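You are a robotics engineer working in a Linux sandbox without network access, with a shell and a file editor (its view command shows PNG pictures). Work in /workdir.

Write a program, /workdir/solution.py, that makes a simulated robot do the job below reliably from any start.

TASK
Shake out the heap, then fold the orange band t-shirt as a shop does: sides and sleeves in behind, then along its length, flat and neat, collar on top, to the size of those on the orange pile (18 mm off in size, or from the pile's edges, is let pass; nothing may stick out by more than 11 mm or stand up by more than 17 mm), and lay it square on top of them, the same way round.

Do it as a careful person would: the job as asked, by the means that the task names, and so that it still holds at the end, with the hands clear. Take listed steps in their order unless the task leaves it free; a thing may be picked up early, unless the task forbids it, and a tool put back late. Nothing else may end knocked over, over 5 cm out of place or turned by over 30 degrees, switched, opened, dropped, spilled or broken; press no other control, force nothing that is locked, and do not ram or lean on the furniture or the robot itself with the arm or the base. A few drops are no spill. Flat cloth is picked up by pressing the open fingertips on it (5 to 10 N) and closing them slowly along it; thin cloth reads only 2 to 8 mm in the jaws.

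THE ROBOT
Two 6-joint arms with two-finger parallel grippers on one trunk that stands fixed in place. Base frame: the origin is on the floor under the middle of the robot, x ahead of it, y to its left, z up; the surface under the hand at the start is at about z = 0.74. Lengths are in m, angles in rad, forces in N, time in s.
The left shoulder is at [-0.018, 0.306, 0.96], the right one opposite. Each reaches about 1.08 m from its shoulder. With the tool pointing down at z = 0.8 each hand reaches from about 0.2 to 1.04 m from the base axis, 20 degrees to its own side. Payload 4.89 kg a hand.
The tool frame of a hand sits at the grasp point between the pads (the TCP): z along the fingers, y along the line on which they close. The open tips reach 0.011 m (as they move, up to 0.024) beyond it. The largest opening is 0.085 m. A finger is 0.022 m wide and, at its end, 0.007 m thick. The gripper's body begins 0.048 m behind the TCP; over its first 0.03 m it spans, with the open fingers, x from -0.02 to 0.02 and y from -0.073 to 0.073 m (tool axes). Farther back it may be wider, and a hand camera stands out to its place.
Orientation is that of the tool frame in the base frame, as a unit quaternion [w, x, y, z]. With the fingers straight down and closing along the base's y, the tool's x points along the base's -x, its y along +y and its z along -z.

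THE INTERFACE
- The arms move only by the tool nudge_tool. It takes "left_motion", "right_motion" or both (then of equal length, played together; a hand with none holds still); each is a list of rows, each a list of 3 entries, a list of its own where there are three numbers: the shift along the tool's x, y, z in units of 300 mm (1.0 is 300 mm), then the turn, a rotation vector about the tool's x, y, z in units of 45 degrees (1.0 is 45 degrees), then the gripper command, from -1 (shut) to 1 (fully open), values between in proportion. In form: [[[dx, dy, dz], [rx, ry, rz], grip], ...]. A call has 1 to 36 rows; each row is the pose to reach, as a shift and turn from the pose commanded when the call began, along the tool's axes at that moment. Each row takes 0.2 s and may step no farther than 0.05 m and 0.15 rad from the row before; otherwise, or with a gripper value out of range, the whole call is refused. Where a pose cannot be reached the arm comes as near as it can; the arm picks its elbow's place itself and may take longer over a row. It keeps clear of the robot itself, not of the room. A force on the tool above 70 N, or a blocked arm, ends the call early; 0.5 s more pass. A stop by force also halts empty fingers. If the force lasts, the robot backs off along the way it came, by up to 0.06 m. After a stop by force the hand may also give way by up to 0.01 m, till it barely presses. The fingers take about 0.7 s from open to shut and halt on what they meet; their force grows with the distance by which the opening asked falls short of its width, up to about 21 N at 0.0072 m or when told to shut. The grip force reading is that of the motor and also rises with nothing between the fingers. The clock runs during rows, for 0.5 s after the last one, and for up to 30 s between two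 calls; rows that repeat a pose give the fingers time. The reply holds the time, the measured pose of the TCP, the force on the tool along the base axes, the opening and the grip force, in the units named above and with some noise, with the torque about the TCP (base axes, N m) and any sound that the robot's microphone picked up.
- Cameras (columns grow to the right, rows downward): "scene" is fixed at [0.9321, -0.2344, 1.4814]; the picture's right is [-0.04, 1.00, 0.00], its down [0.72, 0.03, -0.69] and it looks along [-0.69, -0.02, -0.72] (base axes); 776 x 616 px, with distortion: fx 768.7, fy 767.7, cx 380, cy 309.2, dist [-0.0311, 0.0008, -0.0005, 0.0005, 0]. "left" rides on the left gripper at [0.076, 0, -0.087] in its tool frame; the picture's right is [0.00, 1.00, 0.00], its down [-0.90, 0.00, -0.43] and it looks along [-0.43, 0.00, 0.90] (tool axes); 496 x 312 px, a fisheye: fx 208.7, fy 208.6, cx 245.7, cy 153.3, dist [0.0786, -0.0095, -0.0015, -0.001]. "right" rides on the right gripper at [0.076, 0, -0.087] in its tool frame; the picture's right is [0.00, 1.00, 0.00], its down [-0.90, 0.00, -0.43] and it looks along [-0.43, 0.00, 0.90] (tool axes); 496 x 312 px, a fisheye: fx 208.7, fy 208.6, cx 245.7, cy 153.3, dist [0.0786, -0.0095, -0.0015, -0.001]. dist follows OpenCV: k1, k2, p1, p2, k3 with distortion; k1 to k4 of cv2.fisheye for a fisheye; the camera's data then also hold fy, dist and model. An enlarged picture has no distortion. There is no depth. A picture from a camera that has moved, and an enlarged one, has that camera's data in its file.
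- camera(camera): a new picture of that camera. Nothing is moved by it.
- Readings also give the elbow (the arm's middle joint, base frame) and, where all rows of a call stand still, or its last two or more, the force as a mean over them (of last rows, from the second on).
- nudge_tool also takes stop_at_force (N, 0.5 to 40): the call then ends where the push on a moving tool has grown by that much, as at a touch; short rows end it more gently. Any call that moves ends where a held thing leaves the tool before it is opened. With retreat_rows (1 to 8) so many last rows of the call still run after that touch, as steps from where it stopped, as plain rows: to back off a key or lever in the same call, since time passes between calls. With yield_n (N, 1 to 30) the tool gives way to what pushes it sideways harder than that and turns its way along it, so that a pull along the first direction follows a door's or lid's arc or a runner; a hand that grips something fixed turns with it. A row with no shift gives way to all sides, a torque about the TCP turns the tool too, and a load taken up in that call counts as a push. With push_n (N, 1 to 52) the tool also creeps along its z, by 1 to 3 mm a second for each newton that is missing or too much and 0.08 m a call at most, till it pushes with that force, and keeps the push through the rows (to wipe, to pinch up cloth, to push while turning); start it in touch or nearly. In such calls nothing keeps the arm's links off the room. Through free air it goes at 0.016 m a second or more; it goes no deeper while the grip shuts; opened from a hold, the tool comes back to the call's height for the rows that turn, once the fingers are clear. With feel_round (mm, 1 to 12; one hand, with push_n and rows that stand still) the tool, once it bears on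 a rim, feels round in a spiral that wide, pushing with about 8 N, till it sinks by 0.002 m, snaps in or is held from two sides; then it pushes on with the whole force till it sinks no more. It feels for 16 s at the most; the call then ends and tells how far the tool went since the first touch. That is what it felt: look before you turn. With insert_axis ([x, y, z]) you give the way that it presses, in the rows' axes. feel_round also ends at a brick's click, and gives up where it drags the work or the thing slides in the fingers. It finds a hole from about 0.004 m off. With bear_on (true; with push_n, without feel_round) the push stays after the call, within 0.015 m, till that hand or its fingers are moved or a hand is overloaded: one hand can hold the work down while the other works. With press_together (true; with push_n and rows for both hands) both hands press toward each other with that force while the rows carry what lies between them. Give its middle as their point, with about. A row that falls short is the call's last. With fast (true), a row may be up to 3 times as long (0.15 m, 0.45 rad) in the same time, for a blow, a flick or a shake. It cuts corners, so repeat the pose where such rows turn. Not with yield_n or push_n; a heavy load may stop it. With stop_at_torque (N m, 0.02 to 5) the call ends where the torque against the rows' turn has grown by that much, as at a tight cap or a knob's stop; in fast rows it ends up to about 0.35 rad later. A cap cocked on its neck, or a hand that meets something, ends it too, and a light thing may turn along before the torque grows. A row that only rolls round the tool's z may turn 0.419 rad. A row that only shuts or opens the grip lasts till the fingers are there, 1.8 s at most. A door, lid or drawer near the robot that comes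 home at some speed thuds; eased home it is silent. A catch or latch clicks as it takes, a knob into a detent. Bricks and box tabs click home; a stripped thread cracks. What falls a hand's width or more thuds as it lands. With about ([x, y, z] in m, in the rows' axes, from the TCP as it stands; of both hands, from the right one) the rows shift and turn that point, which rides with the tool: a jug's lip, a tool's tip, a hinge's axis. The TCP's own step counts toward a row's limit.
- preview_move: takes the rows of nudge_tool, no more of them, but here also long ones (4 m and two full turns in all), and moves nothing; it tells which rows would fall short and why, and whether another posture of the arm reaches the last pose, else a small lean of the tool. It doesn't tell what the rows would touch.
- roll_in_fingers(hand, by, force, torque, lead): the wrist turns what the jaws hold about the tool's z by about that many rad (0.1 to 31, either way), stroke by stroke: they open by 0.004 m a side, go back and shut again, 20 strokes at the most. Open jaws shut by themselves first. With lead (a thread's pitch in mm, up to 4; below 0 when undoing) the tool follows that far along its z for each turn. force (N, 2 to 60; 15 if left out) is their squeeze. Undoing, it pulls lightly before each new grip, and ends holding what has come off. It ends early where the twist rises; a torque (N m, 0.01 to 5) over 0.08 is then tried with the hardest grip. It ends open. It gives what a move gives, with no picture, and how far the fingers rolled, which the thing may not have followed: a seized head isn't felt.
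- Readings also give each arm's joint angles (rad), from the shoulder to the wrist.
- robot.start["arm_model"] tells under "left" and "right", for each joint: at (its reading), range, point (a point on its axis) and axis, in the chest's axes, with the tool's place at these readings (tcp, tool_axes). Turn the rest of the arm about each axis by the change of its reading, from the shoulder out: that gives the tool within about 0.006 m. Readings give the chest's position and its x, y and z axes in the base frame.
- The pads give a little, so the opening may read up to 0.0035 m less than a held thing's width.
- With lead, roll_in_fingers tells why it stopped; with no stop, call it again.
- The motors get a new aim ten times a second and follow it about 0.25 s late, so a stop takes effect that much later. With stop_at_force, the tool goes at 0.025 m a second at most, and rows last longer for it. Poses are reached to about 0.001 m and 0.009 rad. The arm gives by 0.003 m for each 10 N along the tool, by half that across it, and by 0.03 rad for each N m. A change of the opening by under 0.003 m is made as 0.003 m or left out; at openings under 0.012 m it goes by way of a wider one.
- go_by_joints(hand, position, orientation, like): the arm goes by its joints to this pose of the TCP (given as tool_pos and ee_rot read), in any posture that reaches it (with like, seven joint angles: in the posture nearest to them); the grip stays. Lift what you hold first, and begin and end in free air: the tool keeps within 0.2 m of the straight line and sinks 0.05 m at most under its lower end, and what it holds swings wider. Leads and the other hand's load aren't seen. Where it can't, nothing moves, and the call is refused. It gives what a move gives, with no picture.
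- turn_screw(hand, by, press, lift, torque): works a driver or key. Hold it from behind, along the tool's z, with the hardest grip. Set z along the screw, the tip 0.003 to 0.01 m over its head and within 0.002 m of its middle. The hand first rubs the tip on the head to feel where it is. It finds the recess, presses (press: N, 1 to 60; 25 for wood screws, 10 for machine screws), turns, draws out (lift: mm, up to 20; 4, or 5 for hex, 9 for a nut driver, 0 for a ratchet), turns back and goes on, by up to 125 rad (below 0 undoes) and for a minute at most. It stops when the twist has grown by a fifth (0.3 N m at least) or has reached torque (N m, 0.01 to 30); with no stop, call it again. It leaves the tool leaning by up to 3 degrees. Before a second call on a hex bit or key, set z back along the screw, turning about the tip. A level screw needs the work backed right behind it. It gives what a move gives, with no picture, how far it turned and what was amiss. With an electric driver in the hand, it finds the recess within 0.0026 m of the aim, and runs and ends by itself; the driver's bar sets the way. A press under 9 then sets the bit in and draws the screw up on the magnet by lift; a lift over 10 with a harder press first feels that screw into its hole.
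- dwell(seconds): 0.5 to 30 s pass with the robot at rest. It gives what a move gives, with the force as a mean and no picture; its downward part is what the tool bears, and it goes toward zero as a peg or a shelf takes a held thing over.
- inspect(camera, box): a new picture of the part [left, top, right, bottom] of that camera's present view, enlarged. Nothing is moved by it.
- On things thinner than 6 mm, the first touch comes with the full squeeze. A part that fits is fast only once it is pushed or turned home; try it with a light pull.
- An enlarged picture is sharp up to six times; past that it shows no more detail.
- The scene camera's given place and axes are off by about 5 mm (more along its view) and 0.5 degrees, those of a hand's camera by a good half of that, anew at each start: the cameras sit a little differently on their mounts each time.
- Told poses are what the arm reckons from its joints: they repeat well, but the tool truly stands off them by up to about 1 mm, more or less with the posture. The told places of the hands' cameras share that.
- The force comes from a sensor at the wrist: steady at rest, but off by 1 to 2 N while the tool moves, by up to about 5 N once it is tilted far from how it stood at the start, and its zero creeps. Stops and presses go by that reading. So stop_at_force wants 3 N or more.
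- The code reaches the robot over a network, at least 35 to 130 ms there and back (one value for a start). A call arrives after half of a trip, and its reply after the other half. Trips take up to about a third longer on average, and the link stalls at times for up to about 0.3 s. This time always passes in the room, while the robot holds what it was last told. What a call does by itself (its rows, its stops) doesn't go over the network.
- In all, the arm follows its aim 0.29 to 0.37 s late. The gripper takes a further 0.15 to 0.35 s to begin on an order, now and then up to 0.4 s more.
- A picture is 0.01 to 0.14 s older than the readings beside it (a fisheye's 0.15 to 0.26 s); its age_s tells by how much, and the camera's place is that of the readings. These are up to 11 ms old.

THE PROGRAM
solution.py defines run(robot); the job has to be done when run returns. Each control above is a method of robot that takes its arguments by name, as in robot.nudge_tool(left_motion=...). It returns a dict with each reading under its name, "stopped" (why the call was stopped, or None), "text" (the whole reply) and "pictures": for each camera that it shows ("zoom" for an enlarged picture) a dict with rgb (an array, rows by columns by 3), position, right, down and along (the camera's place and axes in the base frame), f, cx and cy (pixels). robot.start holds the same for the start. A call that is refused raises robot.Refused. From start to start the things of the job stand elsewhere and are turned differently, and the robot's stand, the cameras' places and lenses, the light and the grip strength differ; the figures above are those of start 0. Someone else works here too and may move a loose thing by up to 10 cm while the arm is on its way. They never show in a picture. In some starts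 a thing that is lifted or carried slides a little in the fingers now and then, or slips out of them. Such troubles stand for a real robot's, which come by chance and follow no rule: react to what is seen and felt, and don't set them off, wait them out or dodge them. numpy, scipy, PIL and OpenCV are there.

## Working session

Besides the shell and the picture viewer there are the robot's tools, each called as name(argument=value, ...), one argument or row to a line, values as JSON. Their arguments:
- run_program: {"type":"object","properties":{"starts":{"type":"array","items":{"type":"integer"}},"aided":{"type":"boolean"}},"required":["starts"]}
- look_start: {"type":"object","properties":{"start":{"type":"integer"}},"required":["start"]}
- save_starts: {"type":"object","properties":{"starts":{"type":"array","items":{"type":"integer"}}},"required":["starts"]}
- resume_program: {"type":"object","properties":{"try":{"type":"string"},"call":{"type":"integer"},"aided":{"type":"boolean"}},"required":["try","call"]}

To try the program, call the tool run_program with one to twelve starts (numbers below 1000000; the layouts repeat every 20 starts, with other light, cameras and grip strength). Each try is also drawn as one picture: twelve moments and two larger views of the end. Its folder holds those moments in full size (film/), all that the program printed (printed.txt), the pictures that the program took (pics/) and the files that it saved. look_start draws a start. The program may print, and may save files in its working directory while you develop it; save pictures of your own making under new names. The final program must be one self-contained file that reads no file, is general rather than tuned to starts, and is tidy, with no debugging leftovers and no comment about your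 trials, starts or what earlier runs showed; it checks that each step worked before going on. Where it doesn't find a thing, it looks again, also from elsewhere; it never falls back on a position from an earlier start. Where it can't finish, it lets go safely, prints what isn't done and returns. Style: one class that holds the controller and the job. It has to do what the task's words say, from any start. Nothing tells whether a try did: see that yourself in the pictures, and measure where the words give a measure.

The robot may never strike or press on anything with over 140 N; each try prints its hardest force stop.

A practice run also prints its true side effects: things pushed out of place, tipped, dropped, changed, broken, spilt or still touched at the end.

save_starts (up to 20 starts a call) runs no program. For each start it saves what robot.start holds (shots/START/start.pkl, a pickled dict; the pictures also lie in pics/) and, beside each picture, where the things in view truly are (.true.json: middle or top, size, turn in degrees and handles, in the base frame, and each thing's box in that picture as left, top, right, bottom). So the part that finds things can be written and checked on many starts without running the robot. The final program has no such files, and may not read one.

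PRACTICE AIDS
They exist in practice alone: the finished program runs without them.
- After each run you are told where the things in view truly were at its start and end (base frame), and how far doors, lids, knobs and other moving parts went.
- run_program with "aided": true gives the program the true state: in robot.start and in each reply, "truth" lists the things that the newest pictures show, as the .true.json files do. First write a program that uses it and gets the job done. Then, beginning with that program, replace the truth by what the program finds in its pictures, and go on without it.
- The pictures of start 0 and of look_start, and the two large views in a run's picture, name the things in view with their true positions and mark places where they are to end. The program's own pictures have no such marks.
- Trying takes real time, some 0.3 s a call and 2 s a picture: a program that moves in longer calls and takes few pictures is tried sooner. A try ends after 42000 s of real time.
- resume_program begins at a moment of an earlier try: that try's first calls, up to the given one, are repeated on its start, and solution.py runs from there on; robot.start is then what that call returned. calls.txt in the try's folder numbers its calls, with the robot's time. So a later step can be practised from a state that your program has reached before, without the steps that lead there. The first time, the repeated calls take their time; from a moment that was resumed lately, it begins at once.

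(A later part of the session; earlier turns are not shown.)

View /workdir/dev/o1.png

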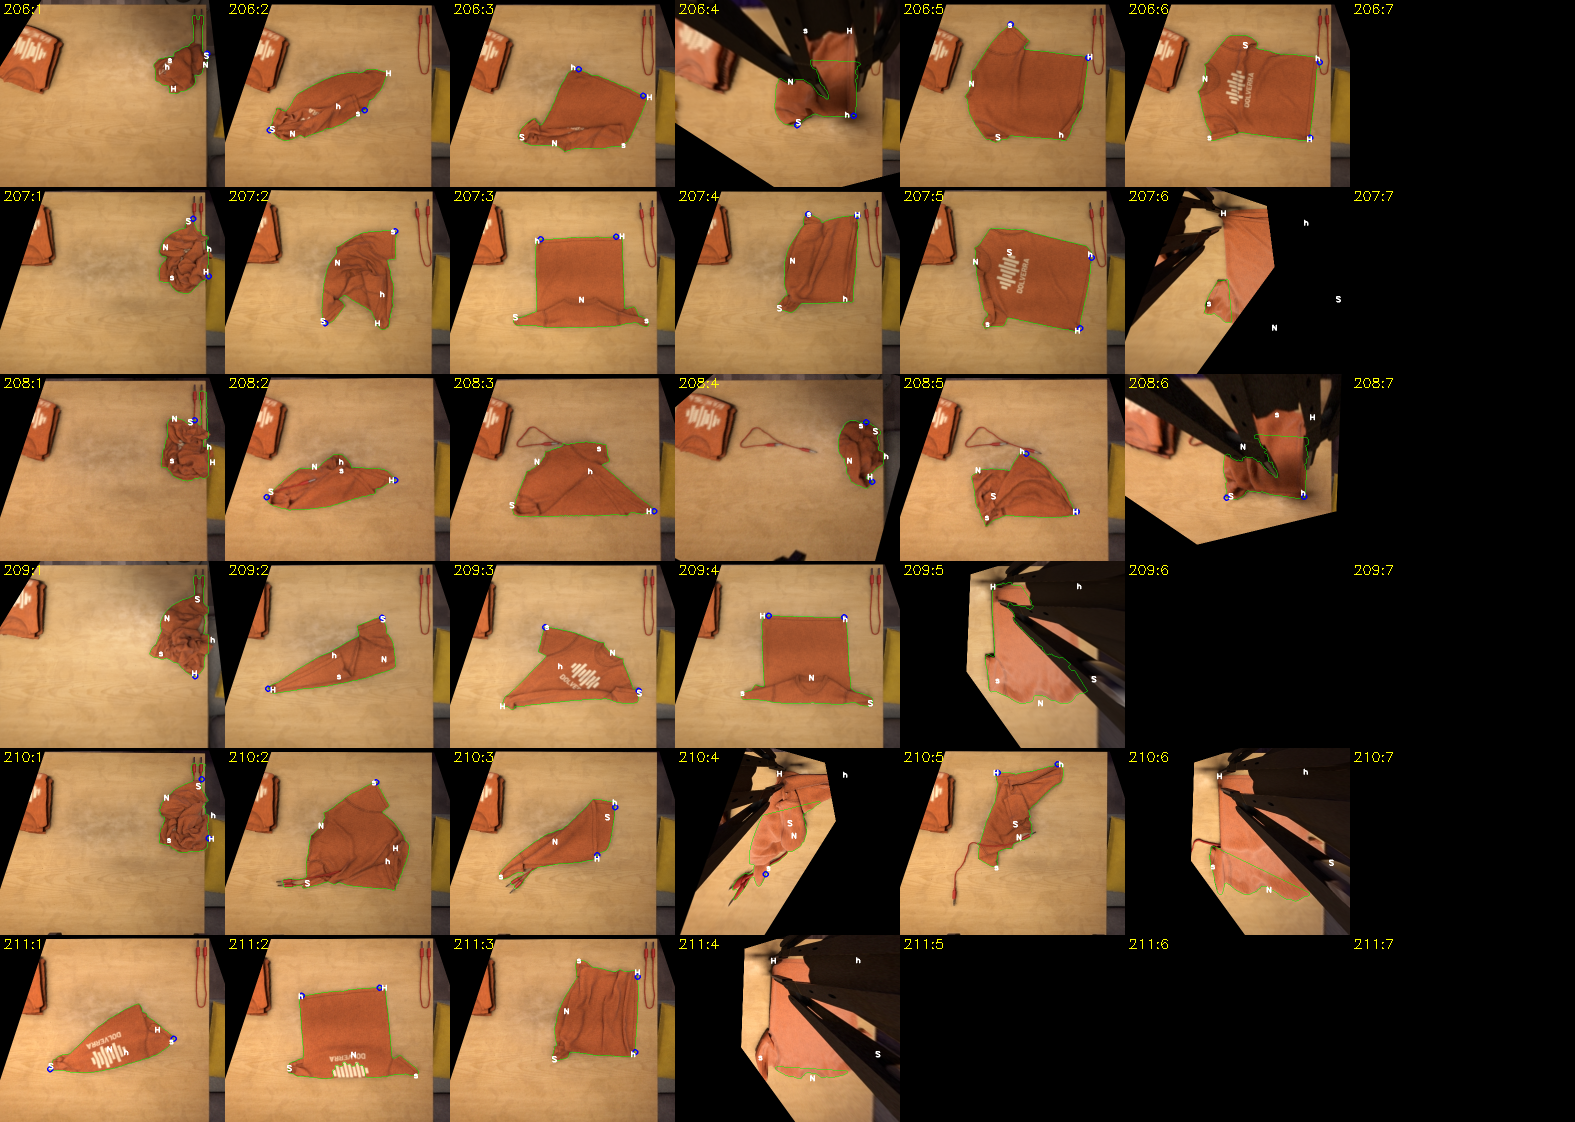

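View /workdir/dev/o.png

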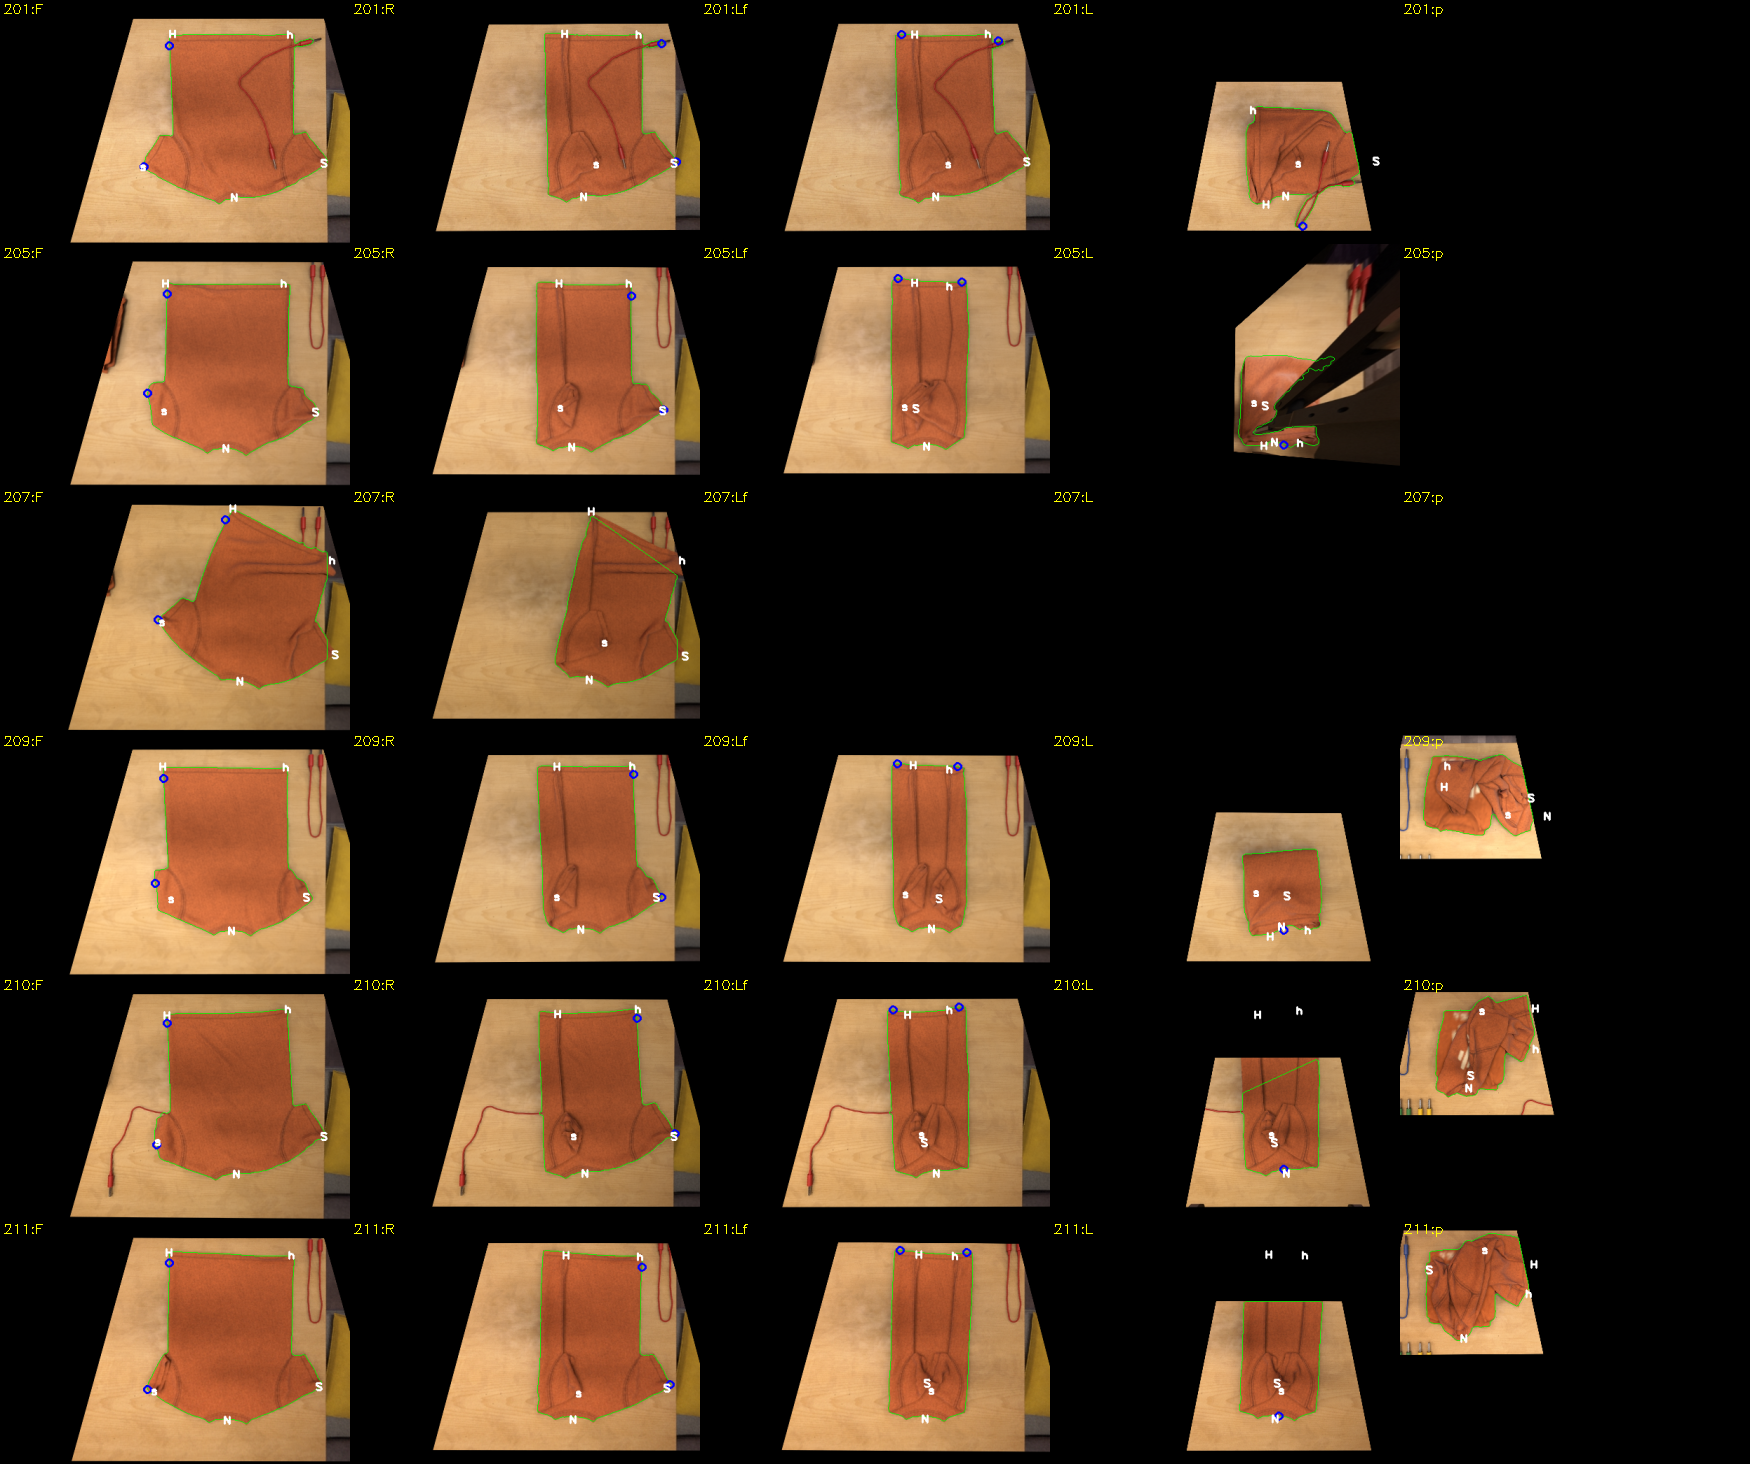

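```bash
cd /workdir/runs; for k in 200 201 202 203 204 205 206 207 208 209 210 211; do echo -n "$k: "; grep -E " lift2?\(" 005_start$k/log.txt | sed -E 's/#[0-9]+ \[[0-9]+s\] t=[0-9.]+ (lift2?)\([0-9]+\) (STOP)? ?l .* w([0-9.e-]+) \| r .* w([0-9.e-]+)/\1\2:\3,\4/' | sed 's/lift:[0-9.]*,/one:/' | tr '\n' ' '; echo; done; grep -v -E "pic|    T" 005_start201/log.txt | head -12 | cut -c1-200
```

```text
200: one:0.0024 lift2:0.0024,0.006 lift2:0.0029,0.0029 lift2STOP:0.0043,0.0053 
201: one:0.0017 lift2:0.0036,0.0023 lift2:0.0027,0.0023 lift2:0.0027,0.0027 lift2:0.004,0.0027 
202: one:0.002 one:0.002 one:0.004 lift2:0.0033,0.0044 lift2:0.004,0.004 one:0.0033 one:0.0035 lift2:0.0029,0.0029 
203: one:0.0032 lift2:0.0028,0.0064 lift2:0.0036,0.0036 lift2:0.0036,0.0016 
204: one:0.0017 one:0.0063 one:0.0021 lift2:0.0036,0.0044 lift2:0.0044,0.0032 lift2:0.0021,0.0036 lift2:0.0036,0.0036 
205: one:0.0032 one:0.0025 lift2:0.0045,0.0032 lift2:0.002,0.0027 
206: one:0.0015 one:0.0048 lift2:0.0036,0.0044 lift2:0.0036,0.0041 lift2:0.0041,0.0044 lift2:0.0027,0.0024 lift2:0.0044,0.0041 
207: one:0.0013 lift2:0.004,0.0017 lift2:0.0023,0.0027 lift2:0.0036,0.0023 lift2:0.0032,0.0023 lift2:0.0027,0.0036 
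208: one:0.0012 one:0.0036 lift2:0.0027,0.0048 one:0.0015 lift2:0.0036,0.0041 lift2:0.0027,0.0024 lift2:0.0024,0.0027 
209: one:0.0015 one:0.0032 lift2:0.0027,0.0035 lift2:0.0027,0.0025 lift2:0.0027,0.0025 
210: one:0.0013 lift2:0.0044,0.0075 one:0.0036 lift2:0.0036,0.0044 one:0.0021 lift2:0.0036,0.0039 
211: one:0.0036 lift2:0.0024,0.0048 lift2:0.0027,0.0032 lift2:0.0032,0.0032 
cfg {'bite': 0.034, 'anchor': 1, 'lean': 4, 'extra': -0.006, 'end_lean': 0, 'wipe': True, 'tbite': 0.04, 'tthick': 0.006, 'tlean': 14, 'place_lean': 45}
#1 [5s] t=2.3 view(3)  l [0.45,0.199,1.0] F[0.5,0.1,-0.8] w0.0853 | r [0.56,-0.452,1.2] F[-0.6,0.5,0.2] w0.0853
    == 0 area 0.0312
    exposed [0, 0, 1, 1]
#3 [48s] t=4.5 down(6)  l [0.45,0.2,1.0] F[0.2,-0.2,-0.9] w0.0853 | r [0.486,-0.243,0.769] F[-0.4,-0.3,0.7] w0.0512
#4 [313s] t=9.4 lift(20)  l [0.45,0.199,0.999] F[0.9,0.1,-0.5] w0.0853 | r [0.55,-0.021,1.369] F[0.9,0.1,-1.1] w0.0017
#5 [462s] t=12.9 view(8)  l [0.45,0.2,1.0] F[0.0,0.6,-0.4] w0.0853 | r [0.66,-0.239,1.28] F[0.5,0.2,0.1] w0.0853
    == 1 area 0.0334
    exposed [1, 0, 1, 0]
#9 [529s] t=15.8 down(8)  l [0.446,0.076,0.767] F[0.8,0.5,0.0] w0.046 | r [0.612,-0.024,0.772] F[-0.9,-1.2,11.8] w0.0468
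#10 [853s] t=19.6 lift2(15)  l [0.421,-0.15,1.254] F[0.5,0.9,-1.6] w0.0036 | r [0.42,-0.309,1.254] F[-0.4,0.1,-0.1] w0.0023
#11 [1136s] t=25.4 stretch(11)  l [0.42,-0.05,1.255] F[0.6,0.1,-0.7] w0.0036 | r [0.42,-0.41,1.254] F[-0.8,0.7,-0.5] w0.0023
```

```bash
cd /workdir/runs; for k in 209 211; do grep -v -E "pic|    T" 005_start$k/log.txt | sed -n '1p;/== F/,$p' | cut -c1-190; done;  for k in 205 210; do grep -v -E "pic|    T" 005_start$k/log.txt | sed -n '1p;/== Lf/,$p' | cut -c1-190 | head -12; done
```

```text
cfg {'bite': 0.034, 'anchor': 1, 'lean': 4, 'extra': -0.006, 'end_lean': 30, 'wipe': True, 'tbite': 0.055, 'tthick': 0.006, 'tlean': 14, 'place_lean': 45}
    == F area 0.1692
    fit [ 0.358 -0.208] 1.9 [0.0047 0.0381 0.0638]
#54 [2729s] t=81.3 down(9)  l [0.382,-0.377,0.764] F[0.4,-0.3,0.4] w0.05 | r [0.682,-0.4,0.765] F[0.3,0.5,0.0] w0.0505
#55 [2852s] t=83.5 close(7)  l [0.382,-0.357,0.766] F[0.2,-1.7,5.2] w0.0045 | r [0.681,-0.38,0.767] F[0.4,-1.6,4.3] w0.0035
#58 [3016s] t=86.7 side(11)  l [0.379,-0.27,0.776] F[0.4,0.2,1.0] w0.004 | r [0.676,-0.226,0.78] F[-1.0,0.4,0.5] w0.0035
#61 [3145s] t=90.9 view(14)  l [0.449,0.199,1.0] F[0.2,-0.4,-0.2] w0.0853 | r [0.639,-0.201,1.25] F[0.4,0.5,0.3] w0.0848
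    == R area 0.1313
    edge [0.109, 0.109, 0.107, 0.104, 0.105]
#67 [3179s] t=93.8 down(8)  l [0.371,-0.049,0.764] F[0.9,-0.1,0.3] w0.0505 | r [0.722,0.032,0.766] F[-0.5,0.0,1.0] w0.05
#68 [3273s] t=96.0 close(7)  l [0.371,-0.069,0.766] F[0.3,1.6,5.0] w0.0027 | r [0.724,0.011,0.768] F[-0.5,2.0,5.2] w0.004
#71 [3452s] t=99.2 side(11)  l [0.374,-0.134,0.776] F[0.3,-0.2,1.5] w0.0027 | r [0.729,-0.19,0.781] F[1.9,1.0,0.5] w0.004
#74 [3604s] t=103.5 view(14)  l [0.45,0.2,1.001] F[0.0,0.3,-0.2] w0.0848 | r [0.639,-0.2,1.25] F[0.0,-0.3,-0.9] w0.0848
    == Lf area 0.0985
    edge [0.112, 0.113, 0.112, 0.109, 0.103]
#78 [3631s] t=106.1 down(7)  l [0.357,-0.115,0.769] F[0.3,-0.1,1.1] w0.0553 | r [0.349,-0.287,0.769] F[0.4,-0.5,0.1] w0.0555
#79 [3771s] t=109.3 close(7)  l [0.381,-0.114,0.77] F[1.2,0.2,4.9] w0.004 | r [0.371,-0.287,0.769] F[-0.7,0.7,0.5] w0.0053
#82 [3953s] t=113.2 length(14)  l [0.767,-0.101,0.787] F[0.9,-0.1,1.5] w0.004 | r [0.786,-0.274,0.786] F[-0.5,0.5,0.8] w0.0053
#85 [4042s] t=117.9 view(15)  l [0.451,0.2,1.001] F[0.3,0.0,0.1] w0.0853 | r [0.661,-0.201,1.15] F[0.3,0.0,-0.3] w0.0853
    == L area 0.0496
#88 [4048s] t=119.7 go(3)  l [0.45,0.2,1.001] F[0.0,0.2,0.1] w0.0853 | r [0.527,-0.148,0.921] F[-0.8,0.9,0.9] w0.0853
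#90 [4060s] t=122.4 down(9)  l [0.451,0.2,1.001] F[0.0,0.2,0.5] w0.0853 | r [0.799,-0.185,0.769] F[0.4,0.2,0.8] w0.0705
#91 [4115s] t=125.3 close(7)  l [0.45,0.2,1.001] F[0.2,0.4,0.2] w0.0853 | r [0.77,-0.186,0.768] F[0.2,0.4,3.0] w0.0027
#93 [4338s] t=131.4 carry(26)  l [0.45,-0.1,0.95] F[0.6,1.1,0.8] w0.0853 | r [0.308,-0.67,1.031] F[0.6,0.3,-1.1] w0.0027
#95 [4474s] t=134.9 place(13)  l [0.45,-0.099,0.95] F[0.8,0.5,0.9] w0.0853 | r [0.497,-0.69,0.814] F[1.1,1.3,1.4] w0.0027
#97 [4576s] t=138.8 view(15)  l [0.45,0.199,1.0] F[-0.2,0.5,0.0] w0.0853 | r [0.489,-0.684,1.151] F[-0.2,0.5,-0.4] w0.0853
    == p area 0.0606
#101 [4585s] t=140.7 go(3)  l [0.45,0.2,1.001] F[0.2,0.3,0.0] w0.0853 | r [0.509,-0.522,0.962] F[-1.4,0.3,1.2] w0.0853
cfg {'bite': 0.034, 'anchor': 0, 'lean': 7, 'extra': -0.006, 'end_lean': 30, 'wipe': False, 'tbite': 0.055, 'tthick': 0.006, 'tlean': 14, 'place_lean': 20}
    == F area 0.1774
    fit [ 0.36  -0.189] -2.0 [0.0045 0.0142 0.0479]
#46 [2293s] t=68.6 down(9)  l [0.372,-0.362,0.766] F[-0.2,-0.8,0.2] w0.05 | r [0.734,-0.424,0.765] F[-0.1,-0.1,-0.7] w0.05
#47 [2856s] t=80.5 close(7)  l [0.372,-0.362,0.766] F[0.0,-1.3,2.8] w0.002 | r [0.735,-0.424,0.767] F[-0.6,0.4,6.2] w0.0056
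#50 [2992s] t=83.7 side(11)  l [0.376,-0.249,0.776] F[1.8,-0.8,-0.5] w0.002 | r [0.742,-0.212,0.78] F[-0.5,-1.3,-1.7] w0.0053
#53 [3091s] t=87.5 view(11)  l [0.45,0.2,1.0] F[0.4,-0.4,-0.6] w0.0852 | r [0.641,-0.2,1.25] F[0.6,-0.4,-0.9] w0.0852
    == R area 0.1407
    edge [0.114, 0.114, 0.113, 0.112, 0.112]
#59 [3118s] t=90.6 down(8)  l [0.384,-0.023,0.764] F[0.4,-0.7,0.2] w0.05 | r [0.719,0.055,0.766] F[-0.5,-0.5,-1.0] w0.05
#60 [3630s] t=102.4 close(7)  l [0.384,-0.024,0.766] F[1.0,-0.9,4.8] w0.0032 | r [0.719,0.055,0.766] F[-0.4,-1.3,2.3] w0.0024
#63 [3764s] t=105.6 side(11)  l [0.381,-0.121,0.775] F[-0.5,-0.9,0.2] w0.0027 | r [0.709,-0.224,0.779] F[1.5,0.1,0.3] w0.002
#66 [3855s] t=109.3 view(10)  l [0.45,0.2,1.0] F[0.6,-1.6,-0.8] w0.0848 | r [0.639,-0.2,1.25] F[0.1,-0.8,-0.9] w0.0852
    == Lf area 0.106
    edge [0.116, 0.116, 0.115, 0.113, 0.111]
#70 [3875s] t=112.0 down(7)  l [0.35,-0.09,0.771] F[-0.7,-1.5,-0.7] w0.0553 | r [0.342,-0.28,0.776] F[0.7,0.1,-0.1] w0.0547
    ! ["right hand out of reach, approached as far as the arm can: row 7 (row 7: the arm would meet the robot's body; short by 0.005 m and 0.0 rad)"]
#71 [3916s] t=113.6 close(7)  l [0.35,-0.09,0.768] F[-0.5,-1.8,-0.6] w0.0411 | r [0.342,-0.28,0.776] F[0.7,-0.1,0.0] w0.0417
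    ! ["right hand out of reach, approached as far as the arm can: row 1 (row 1: the arm would meet the robot's body; short by 0.005 m and 0.0 rad)"]
#74 [3961s] t=117.5 length(14)  l [0.78,-0.104,0.786] F[0.4,-1.0,-0.7] w0.0 | r [0.773,-0.296,0.787] F[0.0,-0.8,-1.1] w0.0
#77 [3990s] t=121.7 view(11)  l [0.45,0.2,0.999] F[1.1,-1.2,-1.2] w0.0852 | r [0.66,-0.201,1.15] F[-0.1,-0.2,-1.1] w0.0848
    == L area 0.0732
#81 [3997s] t=123.5 go(3)  l [0.45,0.201,0.999] F[0.7,-1.2,-0.5] w0.0852 | r [0.528,-0.148,0.921] F[3.7,2.1,-1.4] w0.0848
#83 [4008s] t=126.2 down(9)  l [0.45,0.2,0.999] F[0.4,-0.3,-0.4] w0.0852 | r [0.794,-0.197,0.769] F[-0.5,-1.9,-0.4] w0.0712
#84 [4203s] t=133.5 close(7)  l [0.45,0.2,0.999] F[0.5,-0.3,-0.6] w0.0852 | r [0.796,-0.198,0.767] F[-0.7,-1.3,-0.5] w0.0027
#86 [4413s] t=139.7 carry(26)  l [0.45,-0.1,0.95] F[0.8,0.1,-0.9] w0.0852 | r [0.327,-0.678,1.132] F[-0.6,-0.2,-1.7] w0.0027
#88 [4539s] t=143.9 place(17)  l [0.45,-0.1,0.95] F[1.3,0.0,-1.0] w0.0852 | r [0.61,-0.678,0.818] F[-1.6,-1.9,-1.5] w0.0027
#90 [4586s] t=147.9 view(15)  l [0.45,0.2,1.001] F[0.6,-0.9,-0.5] w0.0852 | r [0.509,-0.677,1.15] F[0.3,-0.7,-0.7] w0.0852
    == p area 0.0637
#96 [4597s] t=149.9 go(3)  l [0.45,0.201,1.0] F[0.1,-1.0,0.0] w0.0852 | r [0.53,-0.517,0.961] F[-1.2,-2.8,-2.6] w0.0852
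cfg {'bite': 0.034, 'anchor': 0, 'lean': 4, 'extra': -0.006, 'end_lean': 0, 'wipe': True, 'tbite': 0.055, 'tthick': 0.006, 'tlean': 14, 'place_lean': 45}
    == Lf area 0.1021
    edge [0.112, 0.118, 0.115, 0.113, 0.113]
#66 [3445s] t=106.8 down(7)  l [0.367,-0.104,0.768] F[-0.5,-0.2,0.9] w0.0555 | r [0.356,-0.286,0.77] F[0.8,0.0,0.5] w0.0548
#67 [3589s] t=110.1 close(7)  l [0.367,-0.104,0.769] F[-0.1,-0.1,1.0] w0.0025 | r [0.357,-0.285,0.771] F[2.0,-1.1,5.0] w0.0035
#70 [3742s] t=113.8 length(14)  l [0.786,-0.112,0.785] F[-0.4,0.2,1.0] w0.0025 | r [0.79,-0.293,0.786] F[-0.3,0.0,1.0] w0.0032
#73 [3878s] t=117.3 view(14)  l [0.814,-0.111,0.806] F[-0.9,-0.1,-0.4] w0.0355 | r [0.819,-0.293,0.817] F[0.6,-0.1,-0.1] w0.0352
    ! ['left hand out of reach, approached as far as the arm can: row 8 (row 8: joint 3 at its end (1 is at the shoulder); short by 0.01 m and 0.0 rad)']
    == L area 0.04
#77 [3938s] t=119.3 go(5)  l [0.814,-0.111,0.806] F[-0.7,0.3,0.0] w0.0355 | r [0.527,-0.148,0.92] F[1.4,-0.2,-1.6] w0.0848
#79 [3985s] t=121.4 down(9)  l [0.815,-0.108,0.804] F[4.5,5.2,-2.1] w0.0355 | r [0.766,-0.18,0.853] F[-5.9,-4.8,3.2] w0.0707
    ! ['right hand out of reach, approached as far as the arm can: row 6 (row 6: the arm would meet the other arm; short by 0.044 m and 0.262 rad)']
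cfg {'bite': 0.025, 'anchor': 1, 'lean': 7, 'extra': -0.006, 'end_lean': 30, 'wipe': True, 'tbite': 0.055, 'tthick': 0.006, 'tlean': 8, 'place_lean': 20}
    == Lf area 0.1032
    edge [0.11, 0.108, 0.11, 0.104, 0.102]
#85 [3980s] t=121.2 down(7)  l [0.341,-0.112,0.792] F[-0.3,-0.8,0.7] w0.0455 | r [0.348,-0.301,0.796] F[0.3,-0.5,-0.1] w0.046
    ! ["right hand out of reach, approached as far as the arm can: row 6 (row 6: the arm would meet the robot's body; short by 0.004 m and 0.0 rad)"]
#86 [4001s] t=122.8 close(7)  l [0.341,-0.112,0.768] F[-0.2,-0.7,1.3] w0.0348 | r [0.348,-0.3,0.795] F[0.1,0.0,0.0] w0.0351
    ! ["right hand out of reach, approached as far as the arm can: row 1 (row 1: the arm would meet the robot's body; short by 0.026 m and 0.0 rad)"]
#89 [4037s] t=126.5 length(14)  l [0.782,-0.09,0.787] F[0.4,-0.1,0.0] w0.0 | r [0.79,-0.28,0.786] F[-0.2,0.1,-0.3] w0.0
#92 [4077s] t=131.6 view(15)  l [0.448,0.202,0.998] F[0.5,-0.8,0.4] w0.0848 | r [0.658,-0.2,1.15] F[0.0,0.0,-0.6] w0.0848
    == L area 0.0588
#96 [4084s] t=133.4 go(3)  l [0.448,0.201,0.999] F[0.3,0.0,0.2] w0.0848 | r [0.527,-0.148,0.92] F[0.8,-1.1,0.8] w0.0848
#98 [4107s] t=136.0 down(9)  l [0.449,0.201,0.999] F[0.4,-0.5,0.2] w0.0848 | r [0.785,-0.184,0.765] F[-0.1,0.9,0.4] w0.0712
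```

```bash
cd /workdir/runs; ls 005_start209 005_start209/film | tr '\n' ' '; ls 005_start209/pics/*.png | tail -24 | xargs -n1 basename | tr '\n' ' '; cat > ../dev/tile.py <<'E'
import sys,cv2,numpy as np,os
# tile.py cols size files...
cols,size=int(sys.argv[1]),int(sys.argv[2]); ims=[]
for f in sys.argv[3:]:
    im=cv2.imread(f); k=size/max(im.shape[:2]); im=cv2.resize(im,None,fx=k,fy=k,interpolation=cv2.INTER_AREA); o=np.zeros((size,size,3),np.uint8); o[:im.shape[0],:im.shape[1]]=im[:size,:size]
    cv2.putText(o,f.split('start')[-1].replace('/pics/',':')[:-4],(3,14),0,0.45,(0,255,255),1); ims.append(o)
ims+=[ims[0]*0]*(-len(ims)%cols)
cv2.imwrite('/workdir/dev/o.png',np.vstack([np.hstack(ims[i:i+cols]) for i in range(0,len(ims),cols)]))
E
python3 ../dev/tile.py 4 400 $(ls 005_start209/pics/*.png | tail -16)
```

```text
005_start209: calls.txt film film.png log.txt pics printed.txt solution.py v_0.png v_1.png v_2.png v_3.png v_4.png v_5.png v_F.png v_L.png v_Lf.png v_R.png v_p.png  005_start209/film: 00_0s.png 01_14s.png 02_28s.png 03_43s.png 04_57s.png 05_69s.png 06_75s.png 07_87s.png 08_99s.png 09_113s.png 10_131s.png 11_141s.png 077_zoom.png 078_zoom.png 079_zoom.png 083_zoom.png 084_zoom.png 087_zoom.png 088_zoom.png 090_zoom.png 091_zoom.png 092_zoom.png 096_zoom.png 097_zoom.png 100_zoom.png 101_zoom.png 103_zoom.png 104_zoom.png 107_zoom.png 110_zoom.png 113_zoom.png 115_zoom.png 118_zoom.png 119_zoom.png 120_zoom.png 122_zoom.png 
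```

View /workdir/dev/o.png

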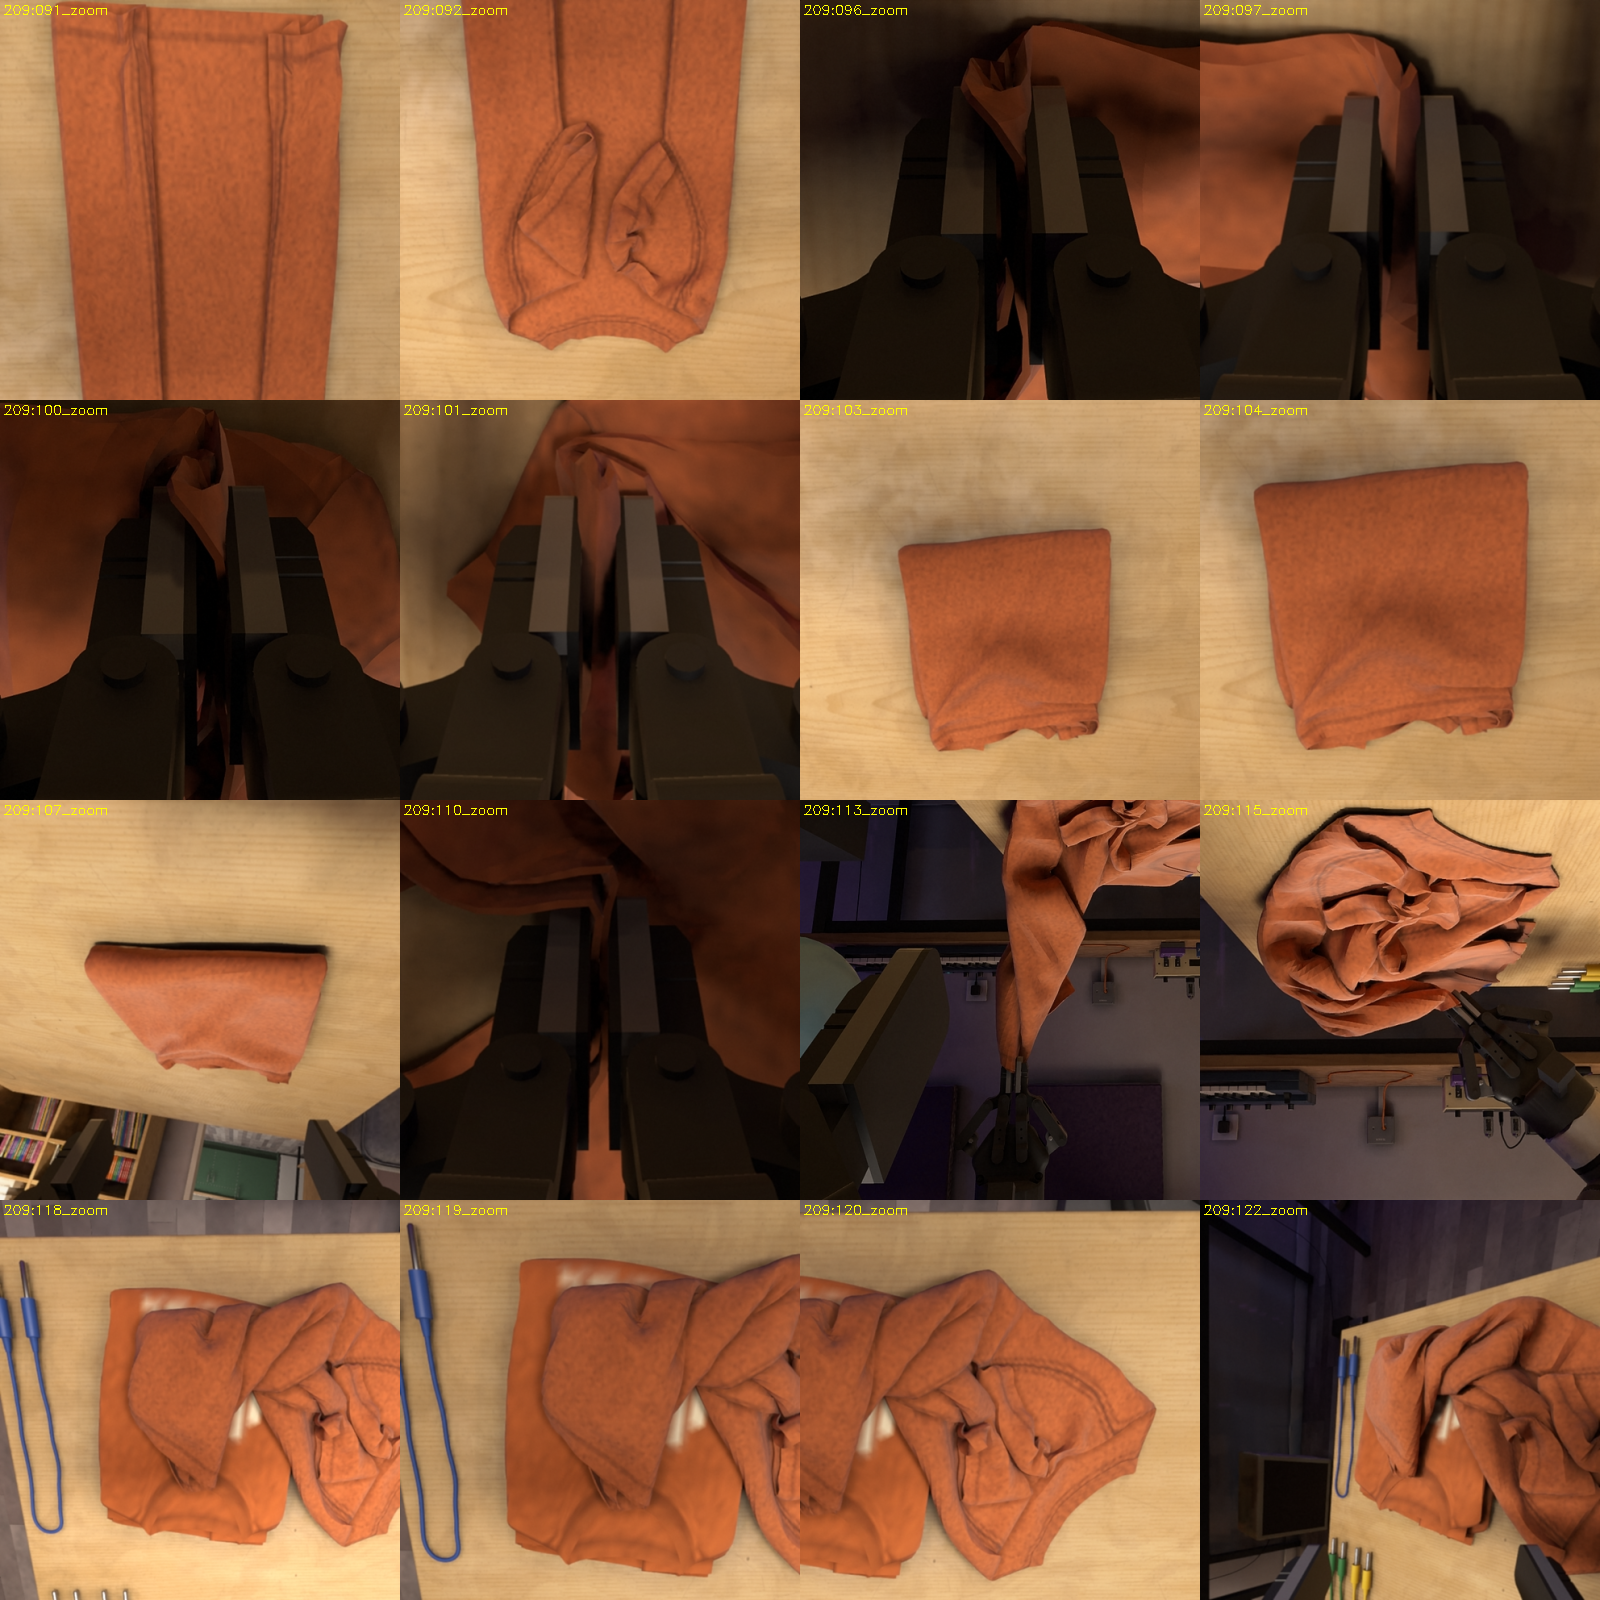

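```bash
cd /workdir
cat > solution.py <<'E'
import time
def run(robot):
    t=time.time(); robot.dwell(seconds=8); time.sleep(15)
    try: print(robot.preview_move(right_motion=[[[0.4,0,0],[0,0,0],1],[[1.5,0,0],[0,0,0],1]]))
    except Exception as e: print(e)
    print('wall',t%1000,time.time()%1000)
E
cat runs/003_start21/calls.txt | head -5; sed -n 74,92p runs/005_start209/calls.txt | cut -c1-120
```

```text
1 1.8 s nudge_tool
2 1.9 s camera
3 2.0 s inspect
4 4.9 s nudge_tool
5 5.0 s camera
74 103.5 s nudge_tool
75 103.6 s inspect
76 103.8 s inspect
77 103.8 s inspect
78 106.1 s nudge_tool
79 109.3 s nudge_tool
80 109.4 s inspect
81 109.5 s inspect
82 113.2 s nudge_tool
83 113.3 s inspect
84 113.4 s inspect
85 117.9 s nudge_tool
86 118.0 s inspect
87 118.2 s inspect
88 119.7 s nudge_tool
89 119.8 s inspect
90 122.4 s nudge_tool
91 125.3 s nudge_tool
92 125.3 s inspect
```

resume_program(
  try="005_start209",
  call=1,
  aided=true,
)

```text
start 209: the program ran to its end; ended at 25 s after 2 calls; force stops 0; side effects: none; picture: runs/006_start209/film.png
truly, at the start (base frame, m): orange band t-shirt middle [0.502, -0.35, 0.775], its own corners (two of the hem, then the upper outer ends) [[0.582, -0.354, 0.742], [0.506, -0.373, 0.741], [0.485, -0.252, 0.741], [0.562, -0.423, 0.743]], the middle of its top edge [0.41, -0.297, 0.741], 17% lying open; folded orange t-shirt middle [0.429, -0.683, 0.771], turned -96.0 degrees; red patch lead middle [0.45, 0.046, 0.743]; folded orange t-shirt middle [0.438, -0.685, 0.75], turned -98.0 degrees; red patch plug middle [0.317, 0.031, 0.747], turned -100.0 degrees; red patch plug middle [0.317, 0.059, 0.747], turned -134.0 degrees
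truly, at the end (base frame, m): orange band t-shirt middle [0.502, -0.35, 0.775], its own corners (two of the hem, then the upper outer ends) [[0.582, -0.354, 0.742], [0.506, -0.373, 0.741], [0.485, -0.252, 0.741], [0.562, -0.423, 0.743]], the middle of its top edge [0.41, -0.297, 0.741], 17% lying open; red patch lead middle [0.45, 0.046, 0.743]; red patch plug middle [0.317, 0.059, 0.747], turned -134.0 degrees; red patch plug middle [0.317, 0.031, 0.747], turned -100.0 degrees
{'stopped': None, 'text': "right hand would fall short: row 2 (row 2: the arm can't take that pose from this posture; short by 0.08 m and 0.0 rad; no clear posture reaches the last pose from here; it does with the tool turned by [0.0, 0.524, 0.0] rad about the base axes)", 'right hand would fall short': "row 2 (row 2: the arm can't take that pose from this posture; short by 0.08 m and 0.0 rad; no clear posture reaches the last pose from here; it does with the tool turned by [0.0, 0.524, 0.0] rad about the base axes)", 'truth': [{'name': 'orange band t-shirt', 'centre': [0.502, -0.35, 0.775], 'corners': [[0.403, -0.284, 0.75], [0.463, -0.435, 0.75], [0.61, -0.417, 0.744], [0.529, -0.25, 0.746]], 'top_z': 0.867, 'own_corners': [[0.582, -0.354, 0.742], [0.506, -0.373, 0.741], [0.485, -0.252, 0.741], [0.562, -0.423, 0.743]], 'lies_open': 0.17, 'neck': [0.41, -0.297, 0.741]}, {'name': 'red patch lead', 'centre': [0.45, 0.046, 0.743], 'corners': [[0.352, 0.059, 0.747], [0.352, 0.031, 0.747], [0.543, 0.04, 0.742], [0.541, 0.056, 0.742]], 'top_z': 0.747}, {'name': 'red patch plug', 'centre': [0.317, 0.059, 0.747], 'size': [0.014, 0.014, 0.074], 'yaw': -134.0, 'tilt': 90, 'foot_top_z': [0.74, 0.754]}, {'name': 'red patch plug', 'centre': [0.317, 0.031, 0.747], 'size': [0.014, 0.014, 0.074], 'yaw': -100.0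, 'tilt': 90, 'foot_top_z': [0.74, 0.754]}], 'pictures': {}}
wall 972.0079448223114 80.74737501144409
```

resume_program(
  try="005_start209",
  call=1,
  aided=true,
)

```text
start 209: the program ran to its end; ended at 25 s after 2 calls; force stops 0; side effects: none; picture: runs/007_start209/film.png
truly, at the start (base frame, m): orange band t-shirt middle [0.502, -0.35, 0.775], its own corners (two of the hem, then the upper outer ends) [[0.582, -0.354, 0.742], [0.506, -0.373, 0.741], [0.485, -0.252, 0.741], [0.562, -0.423, 0.743]], the middle of its top edge [0.41, -0.297, 0.741], 17% lying open; folded orange t-shirt middle [0.429, -0.683, 0.771], turned -96.0 degrees; red patch lead middle [0.45, 0.046, 0.743]; folded orange t-shirt middle [0.438, -0.685, 0.75], turned -98.0 degrees; red patch plug middle [0.317, 0.031, 0.747], turned -100.0 degrees; red patch plug middle [0.317, 0.059, 0.747], turned -134.0 degrees
truly, at the end (base frame, m): orange band t-shirt middle [0.502, -0.35, 0.775], its own corners (two of the hem, then the upper outer ends) [[0.582, -0.354, 0.742], [0.506, -0.373, 0.741], [0.485, -0.252, 0.741], [0.562, -0.423, 0.743]], the middle of its top edge [0.41, -0.297, 0.741], 17% lying open; red patch lead middle [0.45, 0.046, 0.743]; red patch plug middle [0.317, 0.059, 0.747], turned -134.0 degrees; red patch plug middle [0.317, 0.031, 0.747], turned -100.0 degrees
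{'stopped': None, 'text': "right hand would fall short: row 2 (row 2: the arm can't take that pose from this posture; short by 0.08 m and 0.0 rad; no clear posture reaches the last pose from here; it does with the tool turned by [0.0, 0.524, 0.0] rad about the base axes)", 'right hand would fall short': "row 2 (row 2: the arm can't take that pose from this posture; short by 0.08 m and 0.0 rad; no clear posture reaches the last pose from here; it does with the tool turned by [0.0, 0.524, 0.0] rad about the base axes)", 'truth': [{'name': 'orange band t-shirt', 'centre': [0.502, -0.35, 0.775], 'corners': [[0.403, -0.284, 0.75], [0.463, -0.435, 0.75], [0.61, -0.417, 0.744], [0.529, -0.25, 0.746]], 'top_z': 0.867, 'own_corners': [[0.582, -0.354, 0.742], [0.506, -0.373, 0.741], [0.485, -0.252, 0.741], [0.562, -0.423, 0.743]], 'lies_open': 0.17, 'neck': [0.41, -0.297, 0.741]}, {'name': 'red patch lead', 'centre': [0.45, 0.046, 0.743], 'corners': [[0.352, 0.059, 0.747], [0.352, 0.031, 0.747], [0.543, 0.04, 0.742], [0.541, 0.056, 0.742]], 'top_z': 0.747}, {'name': 'red patch plug', 'centre': [0.317, 0.059, 0.747], 'size': [0.014, 0.014, 0.074], 'yaw': -134.0, 'tilt': 90, 'foot_top_z': [0.74, 0.754]}, {'name': 'red patch plug', 'centre': [0.317, 0.031, 0.747], 'size': [0.014, 0.014, 0.074], 'yaw': -100.0, 'tilt': 90, 'foot_top_z': [0.74, 0.754]}], 'pictures': {}}
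wall 187.2717626094818 295.80665922164917
```

```bash
cd /workdir/runs; for k in 200 201 203 204 205 206 207 209 210 211; do echo -n "$k: "; ls 005_start$k/film | sed 's/.*_//; s/s.png//' | tr '\n' ' '; echo -n ' | lay2 ends: '; grep -E " lay2" 005_start$k/log.txt | sed -E 's/.*t=([0-9.]+).*/\1/' | tr '\n' ' '; echo; done; python3 ../dev/tile.py 4 480 005_start209/film/0[3-9]*.png 005_start209/film/10*.png
```

```text
200: 0 8 14 22 28 36 36 42 48 55 63 66  | lay2 ends: 27.9 44.4 63.2 
201: 0 16 33 40 53 67 79 90 103 109 122 135  | lay2 ends: 29.5 48.0 66.6 84.8 
203: 0 8 14 21 27 35 35 41 47 54 60 60  | lay2 ends: 26.8 43.3 57.9 
204: 0 14 19 32 38 51 57 70 77 90 97 103  | lay2 ends: 51.5 69.7 85.9 103.0 
205: 0 16 24 38 44 58 65 78 86 104 110 121  | lay2 ends: 47.8 62.1 
206: 0 8 21 26 42 50 63 69 83 91 103 103  | lay2 ends: 37.8 53.7 69.4 86.8 102.6 
207: 0 14 22 34 42 55 62 76 85 99 106 115  | lay2 ends: 22.2 41.8 57.6 80.5 99.3 
209: 0 14 28 43 57 69 75 87 99 113 131 141  | lay2 ends: 38.5 57.1 73.0 
210: 0 14 31 46 58 71 85 96 109 121 139 155  | lay2 ends: 26.8 58.3 88.4 
211: 0 15 22 35 47 60 65 88 109 126 134 150  | lay2 ends: 27.9 43.3 60.3 
```

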